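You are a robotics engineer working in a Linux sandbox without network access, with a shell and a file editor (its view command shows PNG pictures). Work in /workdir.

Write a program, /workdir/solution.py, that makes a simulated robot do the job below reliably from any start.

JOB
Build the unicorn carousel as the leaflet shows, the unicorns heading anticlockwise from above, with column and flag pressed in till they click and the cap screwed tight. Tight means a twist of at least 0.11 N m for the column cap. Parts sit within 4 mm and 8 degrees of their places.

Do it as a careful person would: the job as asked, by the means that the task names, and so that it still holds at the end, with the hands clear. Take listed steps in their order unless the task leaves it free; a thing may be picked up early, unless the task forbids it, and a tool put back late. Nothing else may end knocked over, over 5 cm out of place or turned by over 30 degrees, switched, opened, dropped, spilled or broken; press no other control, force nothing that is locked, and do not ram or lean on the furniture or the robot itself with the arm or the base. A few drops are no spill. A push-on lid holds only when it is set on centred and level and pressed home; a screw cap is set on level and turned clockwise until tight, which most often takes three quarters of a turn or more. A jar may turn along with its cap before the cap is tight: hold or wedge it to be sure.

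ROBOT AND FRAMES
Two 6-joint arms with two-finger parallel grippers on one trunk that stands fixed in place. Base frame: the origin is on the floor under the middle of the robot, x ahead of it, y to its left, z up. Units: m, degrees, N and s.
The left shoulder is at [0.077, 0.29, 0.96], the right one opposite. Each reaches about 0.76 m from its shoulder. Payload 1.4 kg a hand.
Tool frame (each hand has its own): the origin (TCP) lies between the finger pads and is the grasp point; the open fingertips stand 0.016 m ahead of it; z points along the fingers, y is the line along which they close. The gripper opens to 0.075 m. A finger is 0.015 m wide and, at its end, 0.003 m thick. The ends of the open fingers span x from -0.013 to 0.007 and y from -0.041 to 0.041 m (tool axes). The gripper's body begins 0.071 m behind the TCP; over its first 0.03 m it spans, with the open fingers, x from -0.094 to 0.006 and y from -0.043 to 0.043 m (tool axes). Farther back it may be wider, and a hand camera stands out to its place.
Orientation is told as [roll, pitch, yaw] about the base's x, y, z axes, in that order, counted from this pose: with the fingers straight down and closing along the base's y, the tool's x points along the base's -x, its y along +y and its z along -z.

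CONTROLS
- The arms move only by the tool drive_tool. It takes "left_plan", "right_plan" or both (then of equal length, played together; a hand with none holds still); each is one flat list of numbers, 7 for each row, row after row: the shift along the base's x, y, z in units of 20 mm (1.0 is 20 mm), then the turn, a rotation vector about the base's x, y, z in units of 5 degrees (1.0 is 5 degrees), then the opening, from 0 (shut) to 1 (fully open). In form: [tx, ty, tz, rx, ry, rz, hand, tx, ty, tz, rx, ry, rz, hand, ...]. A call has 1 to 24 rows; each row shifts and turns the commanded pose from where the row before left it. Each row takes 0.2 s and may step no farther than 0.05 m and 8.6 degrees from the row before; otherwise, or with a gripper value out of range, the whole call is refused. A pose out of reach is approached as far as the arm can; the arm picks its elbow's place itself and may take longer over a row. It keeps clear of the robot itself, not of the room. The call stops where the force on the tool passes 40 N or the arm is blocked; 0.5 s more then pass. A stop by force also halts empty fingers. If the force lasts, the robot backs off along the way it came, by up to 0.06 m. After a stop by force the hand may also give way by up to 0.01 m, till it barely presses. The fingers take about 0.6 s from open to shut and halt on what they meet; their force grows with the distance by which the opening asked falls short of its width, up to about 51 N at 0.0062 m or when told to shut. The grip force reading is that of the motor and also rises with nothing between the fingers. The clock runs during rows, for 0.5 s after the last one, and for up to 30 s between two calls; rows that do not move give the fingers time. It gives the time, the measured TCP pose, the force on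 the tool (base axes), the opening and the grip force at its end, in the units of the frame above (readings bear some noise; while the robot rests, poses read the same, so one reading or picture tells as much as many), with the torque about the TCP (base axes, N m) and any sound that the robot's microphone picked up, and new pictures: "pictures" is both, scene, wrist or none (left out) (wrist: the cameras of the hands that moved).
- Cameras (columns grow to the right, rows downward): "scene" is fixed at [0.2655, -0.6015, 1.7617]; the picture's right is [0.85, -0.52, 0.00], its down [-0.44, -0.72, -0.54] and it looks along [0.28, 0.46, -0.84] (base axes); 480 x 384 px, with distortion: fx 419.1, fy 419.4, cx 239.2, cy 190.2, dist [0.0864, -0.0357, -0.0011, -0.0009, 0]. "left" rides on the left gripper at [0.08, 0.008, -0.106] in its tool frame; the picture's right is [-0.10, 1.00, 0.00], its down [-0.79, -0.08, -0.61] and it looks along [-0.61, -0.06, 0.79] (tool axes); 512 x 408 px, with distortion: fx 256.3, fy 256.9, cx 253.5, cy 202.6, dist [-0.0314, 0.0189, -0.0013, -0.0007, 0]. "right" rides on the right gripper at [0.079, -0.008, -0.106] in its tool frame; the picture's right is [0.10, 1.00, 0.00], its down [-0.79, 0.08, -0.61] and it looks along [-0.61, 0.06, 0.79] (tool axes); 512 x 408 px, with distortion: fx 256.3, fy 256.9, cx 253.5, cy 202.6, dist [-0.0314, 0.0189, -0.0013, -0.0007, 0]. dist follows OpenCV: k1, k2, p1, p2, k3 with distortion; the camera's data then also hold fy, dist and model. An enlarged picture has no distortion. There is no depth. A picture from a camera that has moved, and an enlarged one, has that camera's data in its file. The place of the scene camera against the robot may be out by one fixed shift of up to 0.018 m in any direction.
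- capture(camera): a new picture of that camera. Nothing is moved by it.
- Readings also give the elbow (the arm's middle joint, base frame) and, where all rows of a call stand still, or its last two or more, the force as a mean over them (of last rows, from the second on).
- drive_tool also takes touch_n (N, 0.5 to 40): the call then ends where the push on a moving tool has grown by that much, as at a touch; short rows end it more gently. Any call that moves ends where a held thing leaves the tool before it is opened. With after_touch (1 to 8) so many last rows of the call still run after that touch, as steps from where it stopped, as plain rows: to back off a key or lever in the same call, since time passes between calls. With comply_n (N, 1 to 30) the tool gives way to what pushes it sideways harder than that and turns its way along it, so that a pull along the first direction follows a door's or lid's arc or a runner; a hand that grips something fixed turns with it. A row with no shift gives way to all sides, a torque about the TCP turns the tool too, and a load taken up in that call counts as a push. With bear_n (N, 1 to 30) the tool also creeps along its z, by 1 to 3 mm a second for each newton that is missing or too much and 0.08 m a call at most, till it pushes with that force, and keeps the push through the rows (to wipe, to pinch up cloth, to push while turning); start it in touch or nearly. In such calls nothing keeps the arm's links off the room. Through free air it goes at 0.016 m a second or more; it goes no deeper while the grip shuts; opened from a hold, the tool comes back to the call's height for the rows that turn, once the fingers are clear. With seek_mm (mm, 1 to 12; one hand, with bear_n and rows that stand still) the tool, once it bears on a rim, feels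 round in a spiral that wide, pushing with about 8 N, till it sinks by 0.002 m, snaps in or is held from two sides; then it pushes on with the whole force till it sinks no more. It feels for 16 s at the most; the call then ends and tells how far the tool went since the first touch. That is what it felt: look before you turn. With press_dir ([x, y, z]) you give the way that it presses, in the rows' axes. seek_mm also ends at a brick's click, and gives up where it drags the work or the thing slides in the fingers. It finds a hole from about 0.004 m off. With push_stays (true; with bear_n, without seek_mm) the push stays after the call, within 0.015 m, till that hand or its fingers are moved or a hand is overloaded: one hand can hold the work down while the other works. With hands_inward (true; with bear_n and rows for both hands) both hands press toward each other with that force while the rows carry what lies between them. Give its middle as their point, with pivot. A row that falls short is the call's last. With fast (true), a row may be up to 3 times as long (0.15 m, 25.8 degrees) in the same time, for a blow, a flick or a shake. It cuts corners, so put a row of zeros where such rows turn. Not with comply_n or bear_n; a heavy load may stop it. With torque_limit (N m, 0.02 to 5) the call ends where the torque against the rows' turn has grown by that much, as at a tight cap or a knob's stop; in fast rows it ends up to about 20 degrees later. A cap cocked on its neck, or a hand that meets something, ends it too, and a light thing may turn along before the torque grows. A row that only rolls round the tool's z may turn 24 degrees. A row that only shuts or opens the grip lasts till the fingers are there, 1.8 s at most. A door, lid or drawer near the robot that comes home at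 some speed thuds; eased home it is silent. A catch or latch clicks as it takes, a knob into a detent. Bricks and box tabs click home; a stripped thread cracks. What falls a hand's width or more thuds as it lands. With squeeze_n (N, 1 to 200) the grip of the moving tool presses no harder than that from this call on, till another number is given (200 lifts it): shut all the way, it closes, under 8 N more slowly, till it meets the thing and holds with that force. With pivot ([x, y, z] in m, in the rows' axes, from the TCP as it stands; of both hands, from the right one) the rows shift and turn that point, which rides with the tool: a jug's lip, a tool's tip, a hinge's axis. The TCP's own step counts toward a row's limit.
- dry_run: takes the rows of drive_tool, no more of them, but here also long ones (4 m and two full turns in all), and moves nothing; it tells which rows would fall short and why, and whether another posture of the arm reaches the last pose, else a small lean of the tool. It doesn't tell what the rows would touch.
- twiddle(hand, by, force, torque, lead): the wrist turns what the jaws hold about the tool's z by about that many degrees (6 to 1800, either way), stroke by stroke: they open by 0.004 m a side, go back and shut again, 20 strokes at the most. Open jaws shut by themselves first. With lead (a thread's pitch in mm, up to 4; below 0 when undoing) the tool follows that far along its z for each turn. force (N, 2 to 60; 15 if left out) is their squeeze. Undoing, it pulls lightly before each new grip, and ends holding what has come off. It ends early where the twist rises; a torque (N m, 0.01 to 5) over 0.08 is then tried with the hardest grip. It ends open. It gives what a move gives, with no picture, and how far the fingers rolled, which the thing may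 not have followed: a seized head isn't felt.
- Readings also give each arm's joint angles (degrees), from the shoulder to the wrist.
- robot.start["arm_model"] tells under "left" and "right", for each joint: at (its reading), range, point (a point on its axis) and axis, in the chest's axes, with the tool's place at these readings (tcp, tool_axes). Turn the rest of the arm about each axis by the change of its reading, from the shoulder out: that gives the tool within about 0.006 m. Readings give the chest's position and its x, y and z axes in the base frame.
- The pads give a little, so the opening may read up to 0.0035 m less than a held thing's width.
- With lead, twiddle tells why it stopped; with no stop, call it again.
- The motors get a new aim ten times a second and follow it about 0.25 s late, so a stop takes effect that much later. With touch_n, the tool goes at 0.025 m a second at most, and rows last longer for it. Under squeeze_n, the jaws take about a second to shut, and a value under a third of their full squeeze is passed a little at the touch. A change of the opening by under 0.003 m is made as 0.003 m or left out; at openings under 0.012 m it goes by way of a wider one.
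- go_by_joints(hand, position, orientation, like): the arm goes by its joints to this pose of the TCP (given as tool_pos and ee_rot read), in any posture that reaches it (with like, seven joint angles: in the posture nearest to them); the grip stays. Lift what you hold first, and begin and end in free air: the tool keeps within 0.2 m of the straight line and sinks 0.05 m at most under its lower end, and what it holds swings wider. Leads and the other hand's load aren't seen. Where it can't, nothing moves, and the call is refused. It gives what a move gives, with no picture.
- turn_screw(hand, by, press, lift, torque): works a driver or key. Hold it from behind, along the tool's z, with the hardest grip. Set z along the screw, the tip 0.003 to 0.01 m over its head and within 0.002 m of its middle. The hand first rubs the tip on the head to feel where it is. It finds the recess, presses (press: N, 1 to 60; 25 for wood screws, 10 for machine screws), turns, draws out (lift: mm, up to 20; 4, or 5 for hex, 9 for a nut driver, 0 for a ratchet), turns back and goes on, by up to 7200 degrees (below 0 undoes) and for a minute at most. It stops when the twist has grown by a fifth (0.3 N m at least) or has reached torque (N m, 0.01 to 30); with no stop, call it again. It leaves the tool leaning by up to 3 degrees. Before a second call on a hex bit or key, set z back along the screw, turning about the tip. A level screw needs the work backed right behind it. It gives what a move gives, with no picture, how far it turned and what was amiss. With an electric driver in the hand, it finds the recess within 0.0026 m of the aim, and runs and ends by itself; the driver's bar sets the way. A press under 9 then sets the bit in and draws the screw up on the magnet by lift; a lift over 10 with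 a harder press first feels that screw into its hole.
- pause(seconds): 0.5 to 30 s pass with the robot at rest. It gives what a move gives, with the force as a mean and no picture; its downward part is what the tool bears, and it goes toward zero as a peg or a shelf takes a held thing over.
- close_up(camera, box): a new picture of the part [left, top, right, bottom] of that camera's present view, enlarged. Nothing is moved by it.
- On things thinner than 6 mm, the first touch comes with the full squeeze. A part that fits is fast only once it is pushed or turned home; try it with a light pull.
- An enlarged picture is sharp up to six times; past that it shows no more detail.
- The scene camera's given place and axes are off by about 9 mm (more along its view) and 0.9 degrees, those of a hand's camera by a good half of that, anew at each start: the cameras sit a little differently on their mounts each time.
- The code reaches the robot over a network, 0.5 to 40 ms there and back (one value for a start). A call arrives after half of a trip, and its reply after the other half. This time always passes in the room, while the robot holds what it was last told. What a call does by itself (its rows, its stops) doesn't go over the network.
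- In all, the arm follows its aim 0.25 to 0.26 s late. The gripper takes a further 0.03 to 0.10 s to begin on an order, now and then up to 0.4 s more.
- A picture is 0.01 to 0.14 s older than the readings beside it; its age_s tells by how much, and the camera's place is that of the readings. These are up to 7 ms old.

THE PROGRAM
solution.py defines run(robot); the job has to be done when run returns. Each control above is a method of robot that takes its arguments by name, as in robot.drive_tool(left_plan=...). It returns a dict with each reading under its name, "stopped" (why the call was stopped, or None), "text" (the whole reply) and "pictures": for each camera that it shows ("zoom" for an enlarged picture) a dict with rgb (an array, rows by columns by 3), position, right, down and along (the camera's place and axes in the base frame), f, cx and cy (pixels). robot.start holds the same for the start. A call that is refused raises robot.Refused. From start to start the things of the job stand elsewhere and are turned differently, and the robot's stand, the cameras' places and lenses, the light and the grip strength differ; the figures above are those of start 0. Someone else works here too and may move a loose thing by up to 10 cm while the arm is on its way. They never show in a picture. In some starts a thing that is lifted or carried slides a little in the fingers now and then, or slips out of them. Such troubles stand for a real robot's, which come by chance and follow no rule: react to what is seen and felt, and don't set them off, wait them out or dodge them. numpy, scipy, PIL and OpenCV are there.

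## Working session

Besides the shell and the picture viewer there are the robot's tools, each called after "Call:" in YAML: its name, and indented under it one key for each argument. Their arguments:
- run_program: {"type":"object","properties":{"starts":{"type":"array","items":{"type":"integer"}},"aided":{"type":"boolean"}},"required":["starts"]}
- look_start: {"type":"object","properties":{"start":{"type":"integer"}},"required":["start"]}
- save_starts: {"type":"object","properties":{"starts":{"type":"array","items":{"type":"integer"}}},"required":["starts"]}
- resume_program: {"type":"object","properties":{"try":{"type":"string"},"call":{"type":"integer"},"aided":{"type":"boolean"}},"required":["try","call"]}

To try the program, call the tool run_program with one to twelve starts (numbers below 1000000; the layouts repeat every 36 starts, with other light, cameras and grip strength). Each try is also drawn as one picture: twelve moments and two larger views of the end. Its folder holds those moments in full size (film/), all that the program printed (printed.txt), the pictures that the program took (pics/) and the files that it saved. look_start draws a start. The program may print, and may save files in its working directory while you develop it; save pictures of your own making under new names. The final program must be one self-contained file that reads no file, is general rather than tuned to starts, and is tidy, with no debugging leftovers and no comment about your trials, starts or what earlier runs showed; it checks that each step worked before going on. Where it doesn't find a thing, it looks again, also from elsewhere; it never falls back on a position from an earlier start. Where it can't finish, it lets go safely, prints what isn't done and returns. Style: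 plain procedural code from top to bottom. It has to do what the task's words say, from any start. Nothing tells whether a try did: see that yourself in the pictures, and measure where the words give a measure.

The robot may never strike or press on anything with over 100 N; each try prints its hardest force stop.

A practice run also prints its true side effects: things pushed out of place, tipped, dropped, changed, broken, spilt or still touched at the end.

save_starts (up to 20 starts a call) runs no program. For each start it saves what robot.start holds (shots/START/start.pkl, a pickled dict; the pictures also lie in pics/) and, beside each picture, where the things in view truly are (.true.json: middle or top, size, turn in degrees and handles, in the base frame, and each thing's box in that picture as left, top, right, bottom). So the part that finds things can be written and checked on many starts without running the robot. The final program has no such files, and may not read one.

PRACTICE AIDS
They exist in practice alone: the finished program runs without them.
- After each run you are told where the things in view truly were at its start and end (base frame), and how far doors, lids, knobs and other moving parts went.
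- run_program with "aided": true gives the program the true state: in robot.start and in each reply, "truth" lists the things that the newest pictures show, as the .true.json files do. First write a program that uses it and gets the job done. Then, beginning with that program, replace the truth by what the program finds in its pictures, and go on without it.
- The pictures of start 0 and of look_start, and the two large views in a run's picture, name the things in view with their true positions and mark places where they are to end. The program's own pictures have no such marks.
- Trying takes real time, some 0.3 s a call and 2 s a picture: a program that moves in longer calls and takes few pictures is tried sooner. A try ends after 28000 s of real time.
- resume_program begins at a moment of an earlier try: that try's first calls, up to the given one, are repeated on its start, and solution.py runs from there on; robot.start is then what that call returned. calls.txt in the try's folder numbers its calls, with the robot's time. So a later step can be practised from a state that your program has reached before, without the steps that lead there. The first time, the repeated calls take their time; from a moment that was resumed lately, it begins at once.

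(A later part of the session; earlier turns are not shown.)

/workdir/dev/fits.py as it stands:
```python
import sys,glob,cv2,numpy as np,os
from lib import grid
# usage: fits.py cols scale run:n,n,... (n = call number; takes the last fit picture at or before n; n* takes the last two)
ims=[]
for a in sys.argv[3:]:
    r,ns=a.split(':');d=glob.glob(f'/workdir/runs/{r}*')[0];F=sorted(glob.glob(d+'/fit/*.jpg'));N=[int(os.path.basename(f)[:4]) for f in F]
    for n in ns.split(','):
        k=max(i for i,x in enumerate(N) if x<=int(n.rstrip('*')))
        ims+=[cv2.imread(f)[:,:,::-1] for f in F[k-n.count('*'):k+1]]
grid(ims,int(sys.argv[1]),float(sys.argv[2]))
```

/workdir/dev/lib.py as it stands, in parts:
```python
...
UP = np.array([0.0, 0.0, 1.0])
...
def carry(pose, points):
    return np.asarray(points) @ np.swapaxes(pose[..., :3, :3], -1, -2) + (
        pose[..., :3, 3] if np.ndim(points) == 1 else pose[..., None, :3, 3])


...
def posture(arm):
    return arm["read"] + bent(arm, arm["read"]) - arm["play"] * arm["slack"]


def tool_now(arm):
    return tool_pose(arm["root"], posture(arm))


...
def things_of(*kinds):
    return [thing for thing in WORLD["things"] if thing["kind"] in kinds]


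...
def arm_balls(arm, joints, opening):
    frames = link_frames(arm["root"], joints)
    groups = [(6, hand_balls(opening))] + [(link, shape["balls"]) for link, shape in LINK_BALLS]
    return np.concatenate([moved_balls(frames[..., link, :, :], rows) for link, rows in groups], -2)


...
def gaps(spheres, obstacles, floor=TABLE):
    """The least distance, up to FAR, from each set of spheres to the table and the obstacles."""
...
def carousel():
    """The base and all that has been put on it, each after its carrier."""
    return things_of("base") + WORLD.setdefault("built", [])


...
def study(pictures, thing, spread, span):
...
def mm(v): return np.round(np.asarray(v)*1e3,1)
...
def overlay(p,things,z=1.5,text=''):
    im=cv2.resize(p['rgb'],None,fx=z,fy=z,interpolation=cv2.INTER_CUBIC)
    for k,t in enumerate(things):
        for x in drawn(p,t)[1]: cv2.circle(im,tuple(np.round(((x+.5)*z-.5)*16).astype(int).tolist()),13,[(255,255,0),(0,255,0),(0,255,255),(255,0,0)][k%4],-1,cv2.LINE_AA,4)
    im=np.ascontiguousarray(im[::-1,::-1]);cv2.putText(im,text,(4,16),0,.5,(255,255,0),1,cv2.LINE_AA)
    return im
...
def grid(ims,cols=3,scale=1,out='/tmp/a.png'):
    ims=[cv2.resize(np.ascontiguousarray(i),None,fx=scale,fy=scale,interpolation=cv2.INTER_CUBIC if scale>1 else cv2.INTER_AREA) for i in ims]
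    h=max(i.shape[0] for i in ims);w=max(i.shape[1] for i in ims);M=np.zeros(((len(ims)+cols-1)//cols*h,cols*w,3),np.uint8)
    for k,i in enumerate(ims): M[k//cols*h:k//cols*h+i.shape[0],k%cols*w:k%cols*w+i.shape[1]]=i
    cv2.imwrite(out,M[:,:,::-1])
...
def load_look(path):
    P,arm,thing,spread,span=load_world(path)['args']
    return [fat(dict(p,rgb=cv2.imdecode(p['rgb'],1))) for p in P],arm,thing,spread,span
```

```bash
cd /workdir; ./lg 031 "axle\|settled\|  at \|lifted\|width\|gap" 150
```

```text
[0|938] choose short straw 0.7 0.0
[0|938] PUT short straw real 173
[5|954] take short straw right share 0.78 [1.  1.3 0.4][ 0.2  -0.45  0.02]
[13|973] watch seen 1.00 0.93 across 0.99 [-89.  259.9 141.3]
[13|973] right [ 43.63  19.51 102.39  16.85  17.29  20.1 ] drop 0.0 r c0.00 al 46 z 20 op 0
[15|973] look short straw [0.81 0.88] [31 17] [ 1.8  1.  -1.7][-0.74  3.48  0.06]
[15|973]   poles 0.82[ 1.2 -2.8] 0.83[ 2.7 -2.7] 0.84[-0.5  1.9] 0.71[ 2. -0.]
[15|973] aim 0 [-2.4  3.9 -5.5][ 0.88 -4.4   0.09]
[20|981] look short straw [0.81 0.78] [31 18] [ 0.  -0.1  0.7][-0.04  0.27 -0.  ]
[20|981]   poles 0.88[ 1.2 -2.8] 0.83[ 2.8 -2.6] 0.83[-0.6  1.7] 0.78[ 2.2 -0.1]
[20|981] aim 1 [0.9 0.3 0.5][ 0.64 -0.79  0.01]
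[23|984] look short straw [0.84 0.78] [31 18] [0.1 0.  0.1][-0.19  0.38 -0.  ]
[23|984]   poles 0.88[ 1.2 -2.6] 0.84[ 2.8 -2.7] 0.82[-0.6  1.8] 0.76[ 2.2 -0.2]
[23|984] aim 2 [ 0.2 -0.1  0. ][ 0.83 -1.06  0.01]
[24|987] plunge -4.3 [ 0.    0.83 -0.06  0.1   0.01 -0.37] [-3.2  -2.1   0.    0.05  0.04 -0.01]
[26|987] look short straw [0.94 0.79] [31 14] [-0.4  0.1  0.2][-0.05  0.33 -0.01]
[26|987]   poles 0.87[ 1.7 -2.6] 0.88[ 2.7 -2.7] 0.81[-0.6  1.7] 0.77[ 2.2 -0.2]
[26|987] engage [-0.58 -0.49 -4.13]
[27|990] lower 0.0 2.9 [0.  2.2 2.9][ 0.26 -0.13  0.58] [-2.5   0.6   3.   -0.05  0.11 -0.12]
[29|990] look short straw [0.92 0.82] [25 17] [ 0.8  0.4 -0.1][0.12 0.26 0.  ]
[29|990]   poles 0.85[-0.2 -0. ] 0.89[ 2.8 -2.8] 0.86[-0.3  2.2] 0.81[-2.6 -0.5]
[29|990] offset [  0.48  -0.1  -20.97]
[30|996] lower 0.0 1.6 [ 0.9 -0.4  1.6][-0.03 -0.41 -0.09] [ 0.2  -0.7   2.9   0.02  0.13  0.01]
[32|996] look short straw [0.96 1.  ] [25 10] [-1.1 -1.2 -0.2][-0.01  0.62 -0.  ]
[32|996]   poles 0.57[-4.6 -1.4] 0.87[-2.6  3.3] 0.81[1.4 2.3] 0.79[2.9 3.3]
[32|996] height 9.935631871362048 [  -8.39    5.92 -101.57]
[36|1001] look short straw [0.84 0.86] [44 43] [-0.8 -1.1 -0.1][-0.54 -0.66 -0.79]
[36|1001]   poles 0.90[-0.5  0.7] 0.88[-2.6  3.3] 0.90[1.4 2. ] 0.78[3.  3.3]
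[36|1001] SEAT [ 0.3 -0.6  0.2][ -0.97  -0.13 148.91]
[36|1001] choose long straw 1.2 0.0
[36|1001] PUT long straw real 218
[40|1016] take long straw left share 0.82 [ 0.6  1.5 -0.1][0.68 0.58 0.12]
[48|1036] watch seen 1.00 0.90 across 0.97 [-176.2 -130.6  125.7]
[48|1036] left [-28.1   19.25 100.43  14.43  15.41  13.31] drop 0.0 l c0.00 al 49 z 35 op 0
[50|1036] look long straw [0.88 0.82] [41 22] [-0.8  1.8 -1.5][2.02 0.07 0.01]
[50|1036]   poles 0.87[-0.4  0.7] 0.82[-2.7  3.3] 0.85[1.6 2. ] 0.85[3.3 3.3]
[50|1036] aim 0 [-2.7  1.  -6.2][-2.53 -1.02  0.01]
[55|1044] look long straw [0.95 0.77] [38 22] [ 0.2 -0.2  0.3][0.08 0.35 0.  ]
[55|1044]   poles 0.85[-0.  -0.2] 0.85[-2.9  3.3] 0.89[1.6 1. ] 0.89[3.3 3.4]
[55|1044] aim 1 [ 1.9 -1.3  0.9][-0.02 -1.04 -0.01]
[59|1049] look long straw [0.89 0.82] [38 22] [0.2 0.  0.2][-0.04  0.13  0.  ]
[59|1049]   poles 0.86[-0.1  0.1] 0.84[-2.7  3.3] 0.89[1.4 1.1] 0.90[3.2 3.2]
[59|1049] aim 2 [ 0.2 -0.2 -1.6][-0.05 -0.82 -0.  ]
[60|1052] plunge -7.5 [-0.01  1.39  0.    0.   -0.    0.  ] [-3.8   3.1  -0.9  -0.03 -0.06  0.02]
[62|1052] look long straw [0.9  0.82] [39 22] [ 0.1 -0.1 -0.1][-0.06  0.29  0.  ]
[62|1052]   poles 0.86[-0.  -0.1] 0.86[-2.7  3.2] 0.89[1.5 1.8] 0.88[3.2 3.2]
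[62|1052] engage [-0.62 -0.04 -7.93]
[63|1055] lower 0.0 -3.1 [-1.1  0.3 -3.1][-0.03  0.32 -0.15] [ 1.2  -0.1   3.3  -0.02  0.09 -0.05]
[65|1055] look long straw [0.95 0.82] [39 22] [-0.1 -0.  -0. ][-0.18  0.05  0.  ]
[65|1055]   poles 0.90[-0.1  0.1] 0.86[-2.8  3.2] 0.88[-0.2  0.5] 0.89[3.2 3.1]
[65|1055] offset [ -0.07   0.16 -27.96]
[66|1061] lower 0.0 -3.9 [-1.5  0.1 -3.9][0.15 0.33 0.18] [ 0.6   0.1   2.8   0.02  0.11 -0.03]
[68|1061] look long straw [1.   0.72] [34 18] [-0.1 -0.1  0.1][-0.81 -1.02  0.  ]
[68|1061]   poles 0.89[-0.   0.1] 0.94[-3.   3.1] 0.70[-1.9 -0.9] 0.87[3. 3.]
[68|1061] height 5.066127484489989 [  -4.28    1.79 -106.84]
[72|1066] look long straw [0.88 0.79] [57 57] [0.1 0.  0.8][ 0.43  0.54 -0.76]
[72|1066]   poles 0.89[-0.   0.1] 0.92[-3.   3.2] 0.87[-0.2 -0.2] 0.91[3.2 3.1]
[72|1066] SEAT [-0.   0.   0.4][  0.64  -0.32 148.08]
[72|1066] choose long straw 0.6 0.0
[72|1066] PUT long straw real 270
[76|1078] take long straw right share 0.83 [ 4.3 -0.9 -1.2][ 0.59 -1.56 -0.82]
[85|1102] watch seen 1.00 0.93 across 1.00 [-98.5 231.8 113.6]
[85|1102] right [ 29.95   8.49 120.77  -5.79   2.77   3.16] drop 0.0 r c0.00 al 58 z 36 op 0
[87|1102] look long straw [1.   0.83] [31 36] [-1.7 -0.3  0.1][-0.43  1.44 -0.06]
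[87|1102]   poles 0.82[ 0.3 -0.2] 0.85[-3.1  3.2] 0.64[-1.1  0.4] 0.77[3.1 3.5]
[87|1102] aim 0 [ 10.4   6.3 -11. ][ 0.81 -1.76 -0.01]
[94|1113] look long straw [0.94 0.89] [31 36] [0.5 0.1 0.2][-0.06  0.17 -0.  ]
[94|1113]   poles 0.81[ 0.2 -0.2] 0.81[-2.9  3.4] 0.45[-3.7  1.4] 0.78[2.7 3.6]
[94|1113] aim 1 [ 0.4 -0.3  0.4][ 0.24 -0.42  0.01]
[95|1116] plunge -3.2 [ 0.    0.59 -0.02  0.17 -0.   -0.  ] [-2.6  -0.8   0.2   0.   -0.06 -0.05]
[97|1116] look long straw [0.97 0.84] [33 37] [-0.3 -0.1 -0.1][ 0.15 -0.09 -0.  ]
[97|1116]   poles 0.84[-0.2 -0. ] 0.91[-3.1  3.4] 0.49[-3.9  1.4] 0.78[2.7 3.9]
[97|1116] engage [ 0.75  0.12 -2.46]
[98|1120] lower 0.0 1.0 [ 1.5 -0.6  1. ][ 0.1  -0.18 -0.19] [-0.3   0.5   2.8  -0.04  0.11  0.04]
[100|1120] look long straw [0.97 0.86] [31 37] [-0.  -0.1  0. ][-0.35  0.5  -0.  ]
[100|1120]   poles 0.89[ 0.2 -0.3] 0.90[0.1 0.5] 0.32[-5.   0.4] 0.76[2.6 3.7]
[100|1120] offset [ -0.14   0.42 -24.22]
[101|1126] lower 0.0 3.7 [ 0.9 -0.9  3.7][ 0.31 -0.33 -0.36] [ 0.8  -1.4   2.7  -0.04  0.07  0.07]
[103|1126] look long straw [0.88 0.86] [33 28] [-0.5 -0.1  0.1][0.75 0.13 0.01]
[103|1126]   poles 0.88[-0.  -0.2] 0.88[ 2.1 -0.1] 0.39[-4.2  1.6] 0.64[2.5 4. ]
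[103|1126] height 13.53787921859707 [ -1.42  -2.86 -98.41]
[107|1130]   spin found -2.0 [436. 435. 421. 231.]
[107|1130] look long straw [0.93 0.85] [55 53] [-0.3  0.2  0.2][-0.15  0.24 -1.91]
[107|1130]   poles 0.93[-0.1  0.1] 0.89[-0.2  0.2] 0.37[-3.9  1.6] 0.79[2.7 3.8]
[107|1130] SEAT [-0.2 -0.4  0.6][  -0.64   -0.36 -163.85]
[107|1130] choose short straw 4.0 -136.0
[121|1189] stroke right -136.21 25.4 [-0.2 -0.9 -0.8][ 0.08  0.18 -0.24]
[123|1193] PUT short straw real 370
[127|1202] take short straw right share 0.74 [-2.7 -1.7  1.7][0.64 0.17 0.  ]
[133|1218] watch seen 1.00 0.93 across 1.00 [-194.7  146.4  120.3]
[133|1218] right [ 25.72  20.02  99.15  27.7  -32.05 -37.19] drop 0.014 r c0.00 al 45 z 20 op 0
[135|1218] look short straw [0.6  0.85] [35 27] [ 1.2  3.6 -2. ][-0.37  0.76  0.  ]
[135|1218]   poles 0.77[ 0.1 -0.1] 0.83[-0.4 -0. ] 0.81[-0. -0.] 0.83[3.2 3.1]
[135|1218] aim 0 [ -5.8 -13.  -11.1][ 0.23 -1.01  0.01]
[141|1228] look short straw [0.8  0.88] [35 26] [-0.2 -0.6  0.6][-0.14  0.08 -0.  ]
[141|1228]   poles 0.81[ 0.1 -0. ] 0.79[-0.2 -0. ] 0.81[-0.1  0. ] 0.85[3.1 3.1]
[141|1228] aim 1 [0.7 0.1 0.2][0.53 0.19 0.01]
[142|1231] plunge -2.6 [0.   0.63 0.   0.06 0.   0.  ] [-1.5  -0.1   1.2   0.02  0.03  0.  ]
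[144|1231] look short straw [0.71 0.86] [35 22] [ 0.2 -0.5  0.1][-0.15 -0.05  0.  ]
[144|1231]   poles 0.82[-0.1  0. ] 0.78[-0.2  0.1] 0.80[-0.2 -0. ] 0.85[3.7 3.1]
[144|1231] engage [ 0.4   0.13 -2.57]
[145|1235] lower 0.0 0.7 [-0.4  0.4  0.7][-0.09 -0.09  0.12] [ 0.5  -1.2   3.3  -0.06  0.01  0.01]
[147|1235] look short straw [0.83 0.88] [24 26] [-0.3  0.6  0.2][-0.8  0.8 -0. ]
[147|1235]   poles 0.81[-0.1 -0. ] 0.83[-0.2  0.1] 0.80[-0.2 -0. ] 0.85[0.5 0. ]
[147|1235] offset [ -0.37   0.24 -23.91]
[148|1241] lower 0.0 1.3 [-1.   0.   1.3][-0.02 -0.03  0.08] [ 0.2  -0.7   2.3  -0.07  0.01  0.03]
[150|1241] look short straw [0.74 0.82] [27 22] [-0.1 -0.3 -0.1][-0.57  0.17  0.  ]
[150|1241]   poles 0.83[ 0.3 -0.2] 0.82[0.1 0.2] 0.88[0.  0.1] 0.83[ 3.4 -2.7]
[150|1241] height 16.025837506457485 [ -0.73   7.03 -95.72]
[154|1245] look short straw [0.88 0.78] [43 45] [-0.2  0.9 -0.1][ 0.47 -1.99 -0.19]
[154|1245]   poles 0.83[ 0.3 -0.2] 0.88[-0.1 -0.1] 0.83[-0.1  0.1] 0.88[ 3.  -2.3]
[154|1245] SEAT [-0.2  0.3  0.2][  3.27   1.55 -48.96]
[154|1245] saved w_straws
[154|1245] choose white unicorn 2.2 0.0
[154|1245] PUT white unicorn real 413
[159|1260] take white unicorn left share 0.72 [-2.1  0.1  2. ][-0.84  0.85  0.31]
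[167|1284] watch seen 1.00 0.97 across 0.86 [  -0.6 -331.1  127.7]
[167|1284] left [-46.16  30.63  78.57  52.18 -41.81 -65.19] drop 0.014214285714285716 l c0.00 al 45 z 32 op 0
[169|1284] look white unicorn [0.74 0.72] [107  78] [ 1.6  0.9 -1.9][-0.18  0.08 -0.6 ]
[169|1284]   poles 0.72[-0.9 -1.6] 0.76[-0.2 -0.1] 0.56[2.1 2.5] 0.53[ 3.6 -0.5]
[169|1284] aim 0 [ -3.6   1.5 -21.7][0.74 0.94 0.23]
[176|1296]   spin found 2.0 [367. 364. 353. 238.]
[176|1296] look white unicorn [0.77 0.67] [116  60] [-0.6 -0.4  1.3][ 0.09 -0.59  0.05]
[176|1296]   poles 0.71[-0.6 -1.4] 0.79[-0.4  0.1] 0.48[2.8 2.2] 0.54[ 3.9 -0.4]
[176|1296] aim 1 [ 0.2  0.9 -0.5][-0.33  0.37  1.3 ]
[179|1299]   spin found -2.0 [369. 367. 360. 218.]
[179|1299] look white unicorn [0.76 0.57] [112  60] [0.1 0.  0.2][ 0.17 -0.29 -0.04]
[179|1299]   poles 0.74[-0.4 -1.2] 0.79[-0.3 -0.1] 0.51[2.6 2.6] 0.79[ 3.1 -1.8]
[179|1299] aim 2 [-0.3  0.1 -1.1][-0.43  0.58  0.93]
[180|1302] plunge -1.6 [-0.02  0.66  0.02 -0.03 -0.08  0.19] [-1.3   1.7   0.8  -0.01  0.09 -0.01]
[182|1302]   spin found -4.0 [391. 384. 373. 207.]
[182|1302] look white unicorn [0.75 0.57] [111  61] [0.3 0.1 0.1][-0.03 -0.07  0.01]
[182|1302]   poles 0.72[-0.7 -1.6] 0.63[-0.8 -3.6] 0.40[4.8 0.5] 0.46[ 2.6 -3.2]
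[182|1302] engage [ 6.89 -1.41 -1.22]
[185|1305]   spin found -4.0 [379. 377. 367. 189.]
[185|1305] look white unicorn [0.74 0.64] [116  64] [ 0.1  0.1 -0.1][ 0.08  0.14 -0.07]
[185|1305]   poles 0.69[-0.8 -1.8] 0.55[-0.6 -3.7] 0.35[4.6 0.8] 0.55[ 2.3 -3.4]
[185|1305] aim 0 [ 8.7 -0.7  1.7][-1.58 -0.47  0.8 ]
[191|1314]   spin found -2.0 [354. 354. 344. 212.]
[191|1314] look white unicorn [0.76 0.66] [116  56] [-0.1 -0.1  0. ][ 0.04 -0.37  0.11]
[191|1314]   poles 0.76[-0.4 -1. ] 0.81[-0.1 -0.2] 0.81[0.1 0. ] 0.78[ 2.9 -2. ]
[191|1314] aim 1 [-7.2 -2.1 -1.8][-0.47  0.4   1.72]
[197|1323]   spin found 2.0 [402. 401. 382. 256.]
[197|1323] look white unicorn [0.78 0.7 ] [116  63] [-0.2 -0.1 -0.2][-0.24  0.42 -0.  ]
[197|1323]   poles 0.75[-0.6 -1.3] 0.82[-0.3  0. ] 0.66[0.5 0. ] 0.57[ 3.5 -0.6]
[197|1323] aim 2 [1.  0.3 1.9][ 0.12 -0.02 -0.35]
[202|1330] look white unicorn [0.76 0.63] [116  60] [0.3 0.  0.8][-0.02  0.03 -0.05]
[202|1330]   poles 0.81[-0.5 -1.3] 0.82[-0.2  0.1] 0.73[0.2 0.1] 0.56[ 3.5 -0.6]
[202|1330] aim 3 [ 0.4 -0.1 -0.7][ 0.36  0.37 -0.9 ]
[203|1333] plunge -1.3 [ 0.    0.57  0.02 -0.14  0.01  0.47] [-1.1   1.5   1.5   0.03 -0.02  0.06]
[205|1333]   spin found 2.0 [393. 390. 371. 252.]
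[205|1333] look white unicorn [0.76 0.61] [116  61] [-0.1 -0.1  0.2][-0.12 -0.07  0.04]
[205|1333]   poles 0.76[-0.4 -1.3] 0.79[-0.2 -0.2] 0.68[0.4 0.2] 0.73[ 3.  -1.6]
[205|1333] engage [ 0.64 -0.7  -1.32]
[206|1336] plunge -5.0 [ 0.    0.47  0.01 -0.    0.   -0.02] [-1.9   2.3   0.8   0.    0.02  0.01]
[208|1336] look white unicorn [0.73 0.65] [118  55] [-0.4 -0.2  0.2][ 0.23 -0.19 -0.07]
[208|1336]   poles 0.78[-0.2 -0.8] 0.80[ 0.2 -0.2] 0.79[ 0.2 -0. ] 0.84[ 3. -2.]
[208|1336] engage [ 0.77 -0.69 -4.56]
[209|1340] lower 0.0 1.1 [ 2.  -1.2  1.1][-0.44 -0.54  0.07] [ 0.1  -1.    1.6   0.01  0.08 -0.01]
[211|1340]   spin found 2.0 [439. 437. 422. 259.]
[211|1340] look white unicorn [0.81 0.59] [118  51] [0.1 0.  0.2][ 0.28 -0.93  0.16]
[211|1340]   poles 0.78[-0.4 -1.1] 0.74[-1.  -0.6] 0.62[-0.1  0.2] 0.51[ 3.3 -0.8]
[211|1340] offset [  0.82   0.04 -23.62]
[212|1345] lower 0.0 0.8 [ 0.8 -1.4  0.8][-0.15 -0.25 -0.15] [-1.1  -1.4   1.6   0.05  0.    0.02]
[214|1345]   spin found -3.0 [461. 451. 411. 224.]
[214|1345] look white unicorn [0.74 0.61] [89 44] [ 0.7 -0.2 -0.2][-0.39  0.56 -1.03]
[214|1345]   poles 0.81[-0.8 -1. ] 0.65[-0.6 -0.3] 0.70[ 0.7 -0.2] 0.43[ 2.5 -3.3]
[214|1345] height 15.266744967274406 [  0.77   0.26 -56.74]
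[218|1350] look white unicorn [0.7 0.8] [104  86] [-0.9 -0.   0.2][0.23 0.19 0.07]
[218|1350]   poles 0.78[-0.4 -1. ] 0.70[-0.4 -0.4] 0.82[-0.   0.2] 0.86[ 2.8 -2.2]
[218|1350] SEAT [-0.1 -0.  -0.2][ 0.1  -0.14 -1.49]
[218|1350] choose purple unicorn 2.4 0.0
[218|1350] PUT purple unicorn real 498
[222|1363] take purple unicorn left share 0.74 [-4.2 -0.8  2.4][-0.86  1.25 -0.42]
[228|1384] watch seen 1.00 0.97 across 0.97 [-151.2 -193.9  132.9]
[228|1384] left [-25.69  31.49  84.37  20.06  29.31  26.49] drop 0.026688888888888887 l c0.00 al 51 z 28 op 0
[230|1384]   spin found -2.0 [257. 257. 248.  94.]
[230|1384] look purple unicorn [0.74 0.77] [ 82 114] [ 2.1 -4.  -0.2][-1.11 -0.32 -0.47]
[230|1384]   poles 0.80[-0.5  0.3] 0.70[-0.8  1. ] 0.81[-0.2 -1. ] 0.70[ 0.9 -5.1]
[230|1384] aim 0 [ -6.4   3.1 -24.6][1.13 1.18 0.35]
[235|1391]   spin found 3.0 [350. 348. 329. 209.]
[235|1391] look purple unicorn [0.76 0.75] [84 85] [-0.   0.1  0.3][-0.07 -0.01 -0.03]
[235|1391]   poles 0.81[-0.2 -0.4] 0.77[-0.7  0.1] 0.81[ 0.2 -0.8] 0.70[ 0.5 -4.9]
[235|1391] aim 1 [-0.2  0.3 -0.6][ 0.33 -0.12  1.28]
[236|1394] plunge -0.5 [ 0.    0.36  0.01  0.12 -0.    0.18] [-2.2   0.8   1.3  -0.03  0.01  0.02]
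[238|1394] look purple unicorn [0.79 0.72] [84 81] [-0.1  0.1 -0. ][0.3  0.22 0.06]
[238|1394]   poles 0.82[-0.3 -0.7] 0.86[-0.6 -0.1] 0.81[ 0.4 -0.9] 0.72[ 0.7 -4.6]
[238|1394] engage [ 0.8   0.36 -0.14]
[239|1397] plunge -2.8 [ 0.    0.28  0.    0.02 -0.    0.01] [-2.8   0.5   1.8   0.03 -0.05  0.03]
[241|1397]   spin found -2.0 [344. 343. 330. 213.]
[241|1397] look purple unicorn [0.73 0.71] [84 80] [-0.   0.  -0.1][-0.06  0.01  0.09]
[241|1397]   poles 0.86[-0.3 -0.4] 0.84[-0.5 -0.1] 0.79[ 0.4 -0.8] 0.74[ 1.9 -3.2]
[241|1397] engage [ 1.1   0.21 -3.16]
[242|1401] lower 0.0 2.3 [2.9 0.7 2.3][-0.24 -0.56  0.48] [ 0.4  -0.1   2.6   0.03  0.01 -0.05]
[244|1401]   spin found 3.0 [324. 323. 305. 181.]
[244|1401] look purple unicorn [0.78 0.79] [87 67] [-0.   0.2 -0.1][ 0.31 -0.14 -0.2 ]
[244|1401]   poles 0.79[ 1.2 -0.5] 0.88[-0.7  0.1] 0.79[ 0.4 -0.8] 0.59[ 3.  -2.2]
[244|1401] offset [  0.21  -0.04 -22.31]
[245|1406] lower 0.0 35.5 [ 14.6 -15.3  35.5][-4.7  -4.44 -0.98] [-0.1   0.6   7.2   0.04  0.13  0.05]
```

View /workdir/runs/031_start5/film.png

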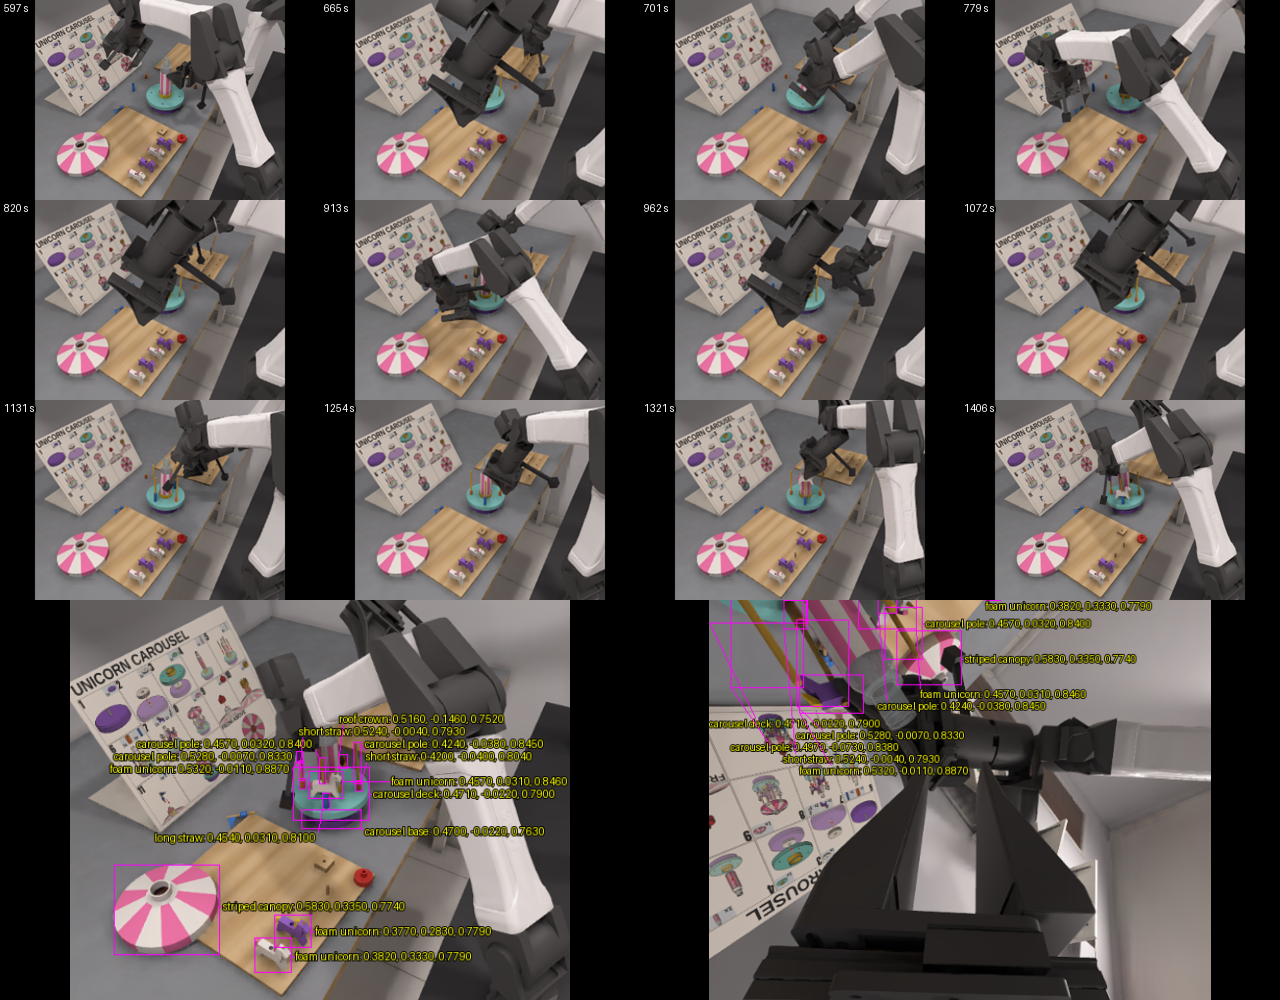

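```bash
cd /workdir; ./py fits.py 3 1 031:244*,247*,218*; cat > dev/o1.py <<'EOF'
from lib import *
import glob
for n in ('0244','0247'):
    P,arm,thing,spread,span=load_look(f'/workdir/runs/031_start5/looks/{n}.pkl')
    B=arm_balls(arm,posture(arm),arm['width'])
    for t in carousel():
        g=np.array([gaps(b[None,None],[t],0)[0] for b in B]);k=g.argmin()
        print(n,t['kind'],mm(g[k]),k,mm(carry(inv(tool_now(arm)),B[k,:3])),mm(B[k,3]))
    print(mm(carry(inv(tool_now(arm)),carry(things_of('column')[0]['pose'],.159*UP))))
EOF
./py o1.py; ./py fits.py 3 1 031:244*,247*,218*
```

```text
0244 base 40.0 0 [ 4.5  7.4 13.5] 2.5
0244 disc 40.0 0 [ 4.5  7.4 13.5] 2.5
0244 deck 40.0 0 [ 4.5  7.4 13.5] 2.5
0244 column 20.5 81 [-48.7 -15.9 -45. ] 11.0
0244 pole -0.7 50 [-1.5 -7.4 13.5] 2.5
0244 pole 32.0 93 [  3.  -23.6 -50.7] 5.5
0244 pole 40.0 0 [ 4.5  7.4 13.5] 2.5
0244 pole 40.0 0 [ 4.5  7.4 13.5] 2.5
0244 short straw 40.0 0 [ 4.5  7.4 13.5] 2.5
0244 long straw 40.0 0 [ 4.5  7.4 13.5] 2.5
0244 long straw 40.0 0 [ 4.5  7.4 13.5] 2.5
0244 short straw 40.0 0 [ 4.5  7.4 13.5] 2.5
0244 white unicorn 40.0 0 [ 4.5  7.4 13.5] 2.5
[-52.4 -57.7 -29.6]
0247 base 40.0 0 [ 4.5  7.4 13.5] 2.5
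0247 disc 40.0 0 [ 4.5  7.4 13.5] 2.5
0247 deck 40.0 0 [ 4.5  7.4 13.5] 2.5
0247 column 17.3 74 [-13.  -13.9 -31. ] 9.0
0247 pole -3.2 63 [-5.  -9.4 -8. ] 5.0
0247 pole 24.1 101 [ -2. -36. -76.] 9.0
0247 pole 40.0 0 [ 4.5  7.4 13.5] 2.5
0247 pole 40.0 0 [ 4.5  7.4 13.5] 2.5
0247 short straw 40.0 0 [ 4.5  7.4 13.5] 2.5
0247 long straw 40.0 0 [ 4.5  7.4 13.5] 2.5
0247 long straw 40.0 0 [ 4.5  7.4 13.5] 2.5
0247 short straw 40.0 0 [ 4.5  7.4 13.5] 2.5
0247 white unicorn 40.0 0 [ 4.5  7.4 13.5] 2.5
[-54.9 -58.9 -42.8]
```

View /tmp/a.png

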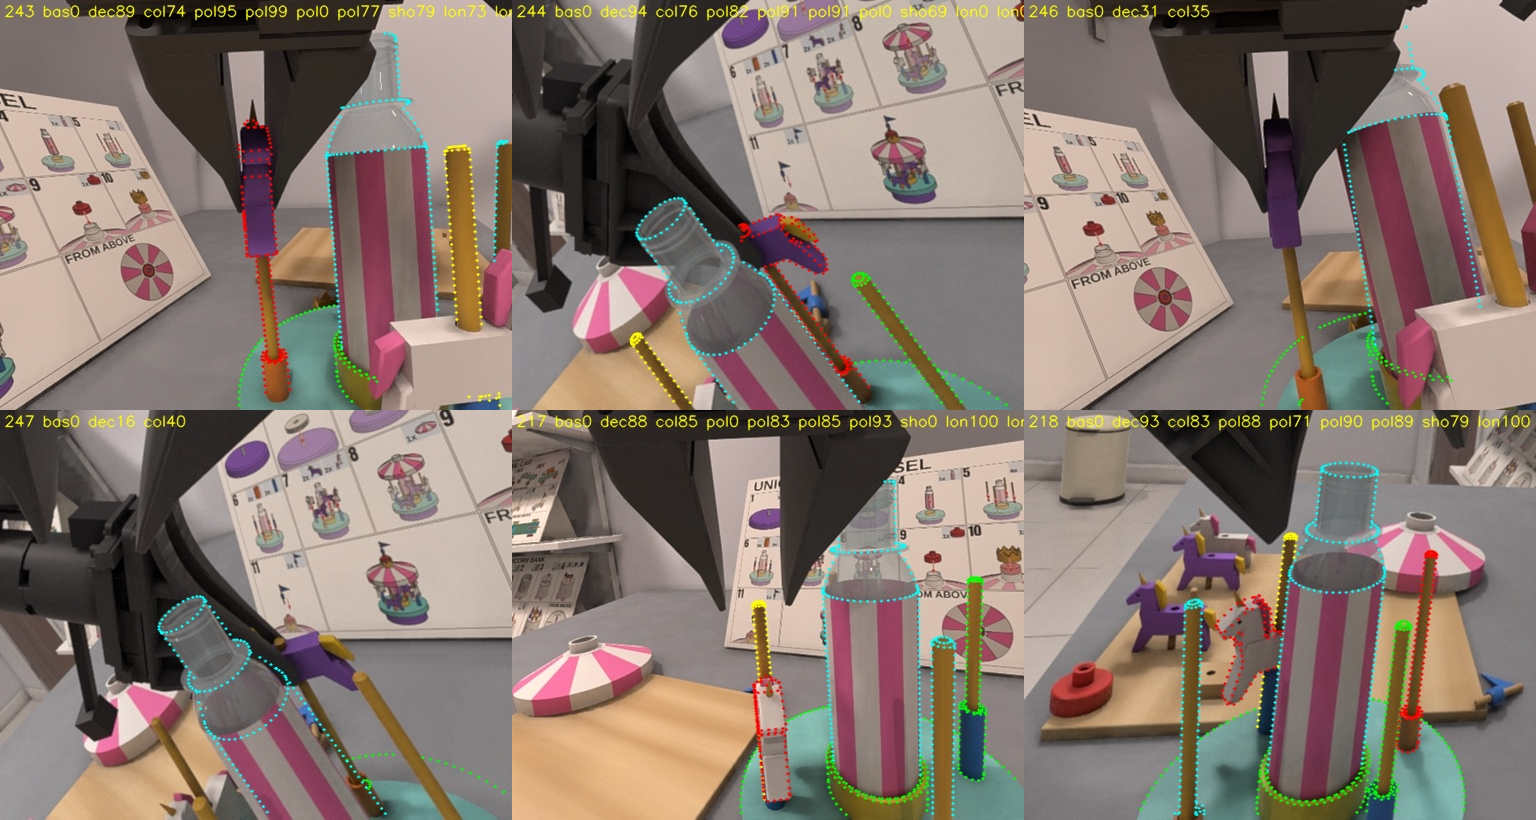

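```bash
cd /workdir; cat > dev/o1.py <<'EOF'
from lib import *
import lib,sys,time
# usage: o1.py run n,n,..  : replay looks, draw
ims=[]
import glob
d=glob.glob(f'/workdir/runs/{sys.argv[1]}*')[0]
lib.say=lambda *a:print(*a)
for n in sys.argv[2].split(','):
    P,arm,thing,spread,span=load_look(f'{d}/looks/{int(n):04d}.pkl')
    t=time.time();print('--',n)
    try: study(P,thing,spread,span)
    except Trouble as e: print(e)
    print(f'{time.time()-t:.1f}s')
    ts=[t for t in carousel() if t['kind']!='disc']+([thing] if thing else [])
    ims+=[overlay(p,ts,1,n) for p in P]
grid(ims,int(sys.argv[3]) if len(sys.argv)>3 else 2,float(sys.argv[4]) if len(sys.argv)>4 else 1.4)
EOF
./py o1.py 031 179,182 2 1.5
```

```text
-- 179
  axle 0.85 0.80 [206 188] base [-0.7  0.2  1.7][-0.02  0.02 -0.  ] cam [ 1.4 -1.4 -1.2][ 0.32  0.14 -0.29]
look white unicorn [0.76 0.53] [117  60] [-0.2 -0.1  0.1][ 0.05 -0.04 -0.04]
  poles 0.68[-0.6 -1.5] 0.78[-0.4  0. ] 0.55[2.8 2.2] 0.49[ 3.8 -0.4]
1.1s
-- 182
  axle 0.84 0.83 [222 194] base [-0.5 -0.4  1.3][-0.04  0.03  0.  ] cam [ 1.6 -2.  -1.5][ 0.34  0.21 -0.35]
  spin found -4.0 [381. 378. 366. 208.]
look white unicorn [0.75 0.61] [110  61] [0.3 0.1 0.1][-0.04 -0.04  0.01]
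  poles 0.70[-1.1 -1.7] 0.68[-0.6 -3.7] 0.73[ 0.2 -0.3] 0.46[ 2.5 -3.5]
1.0s
```

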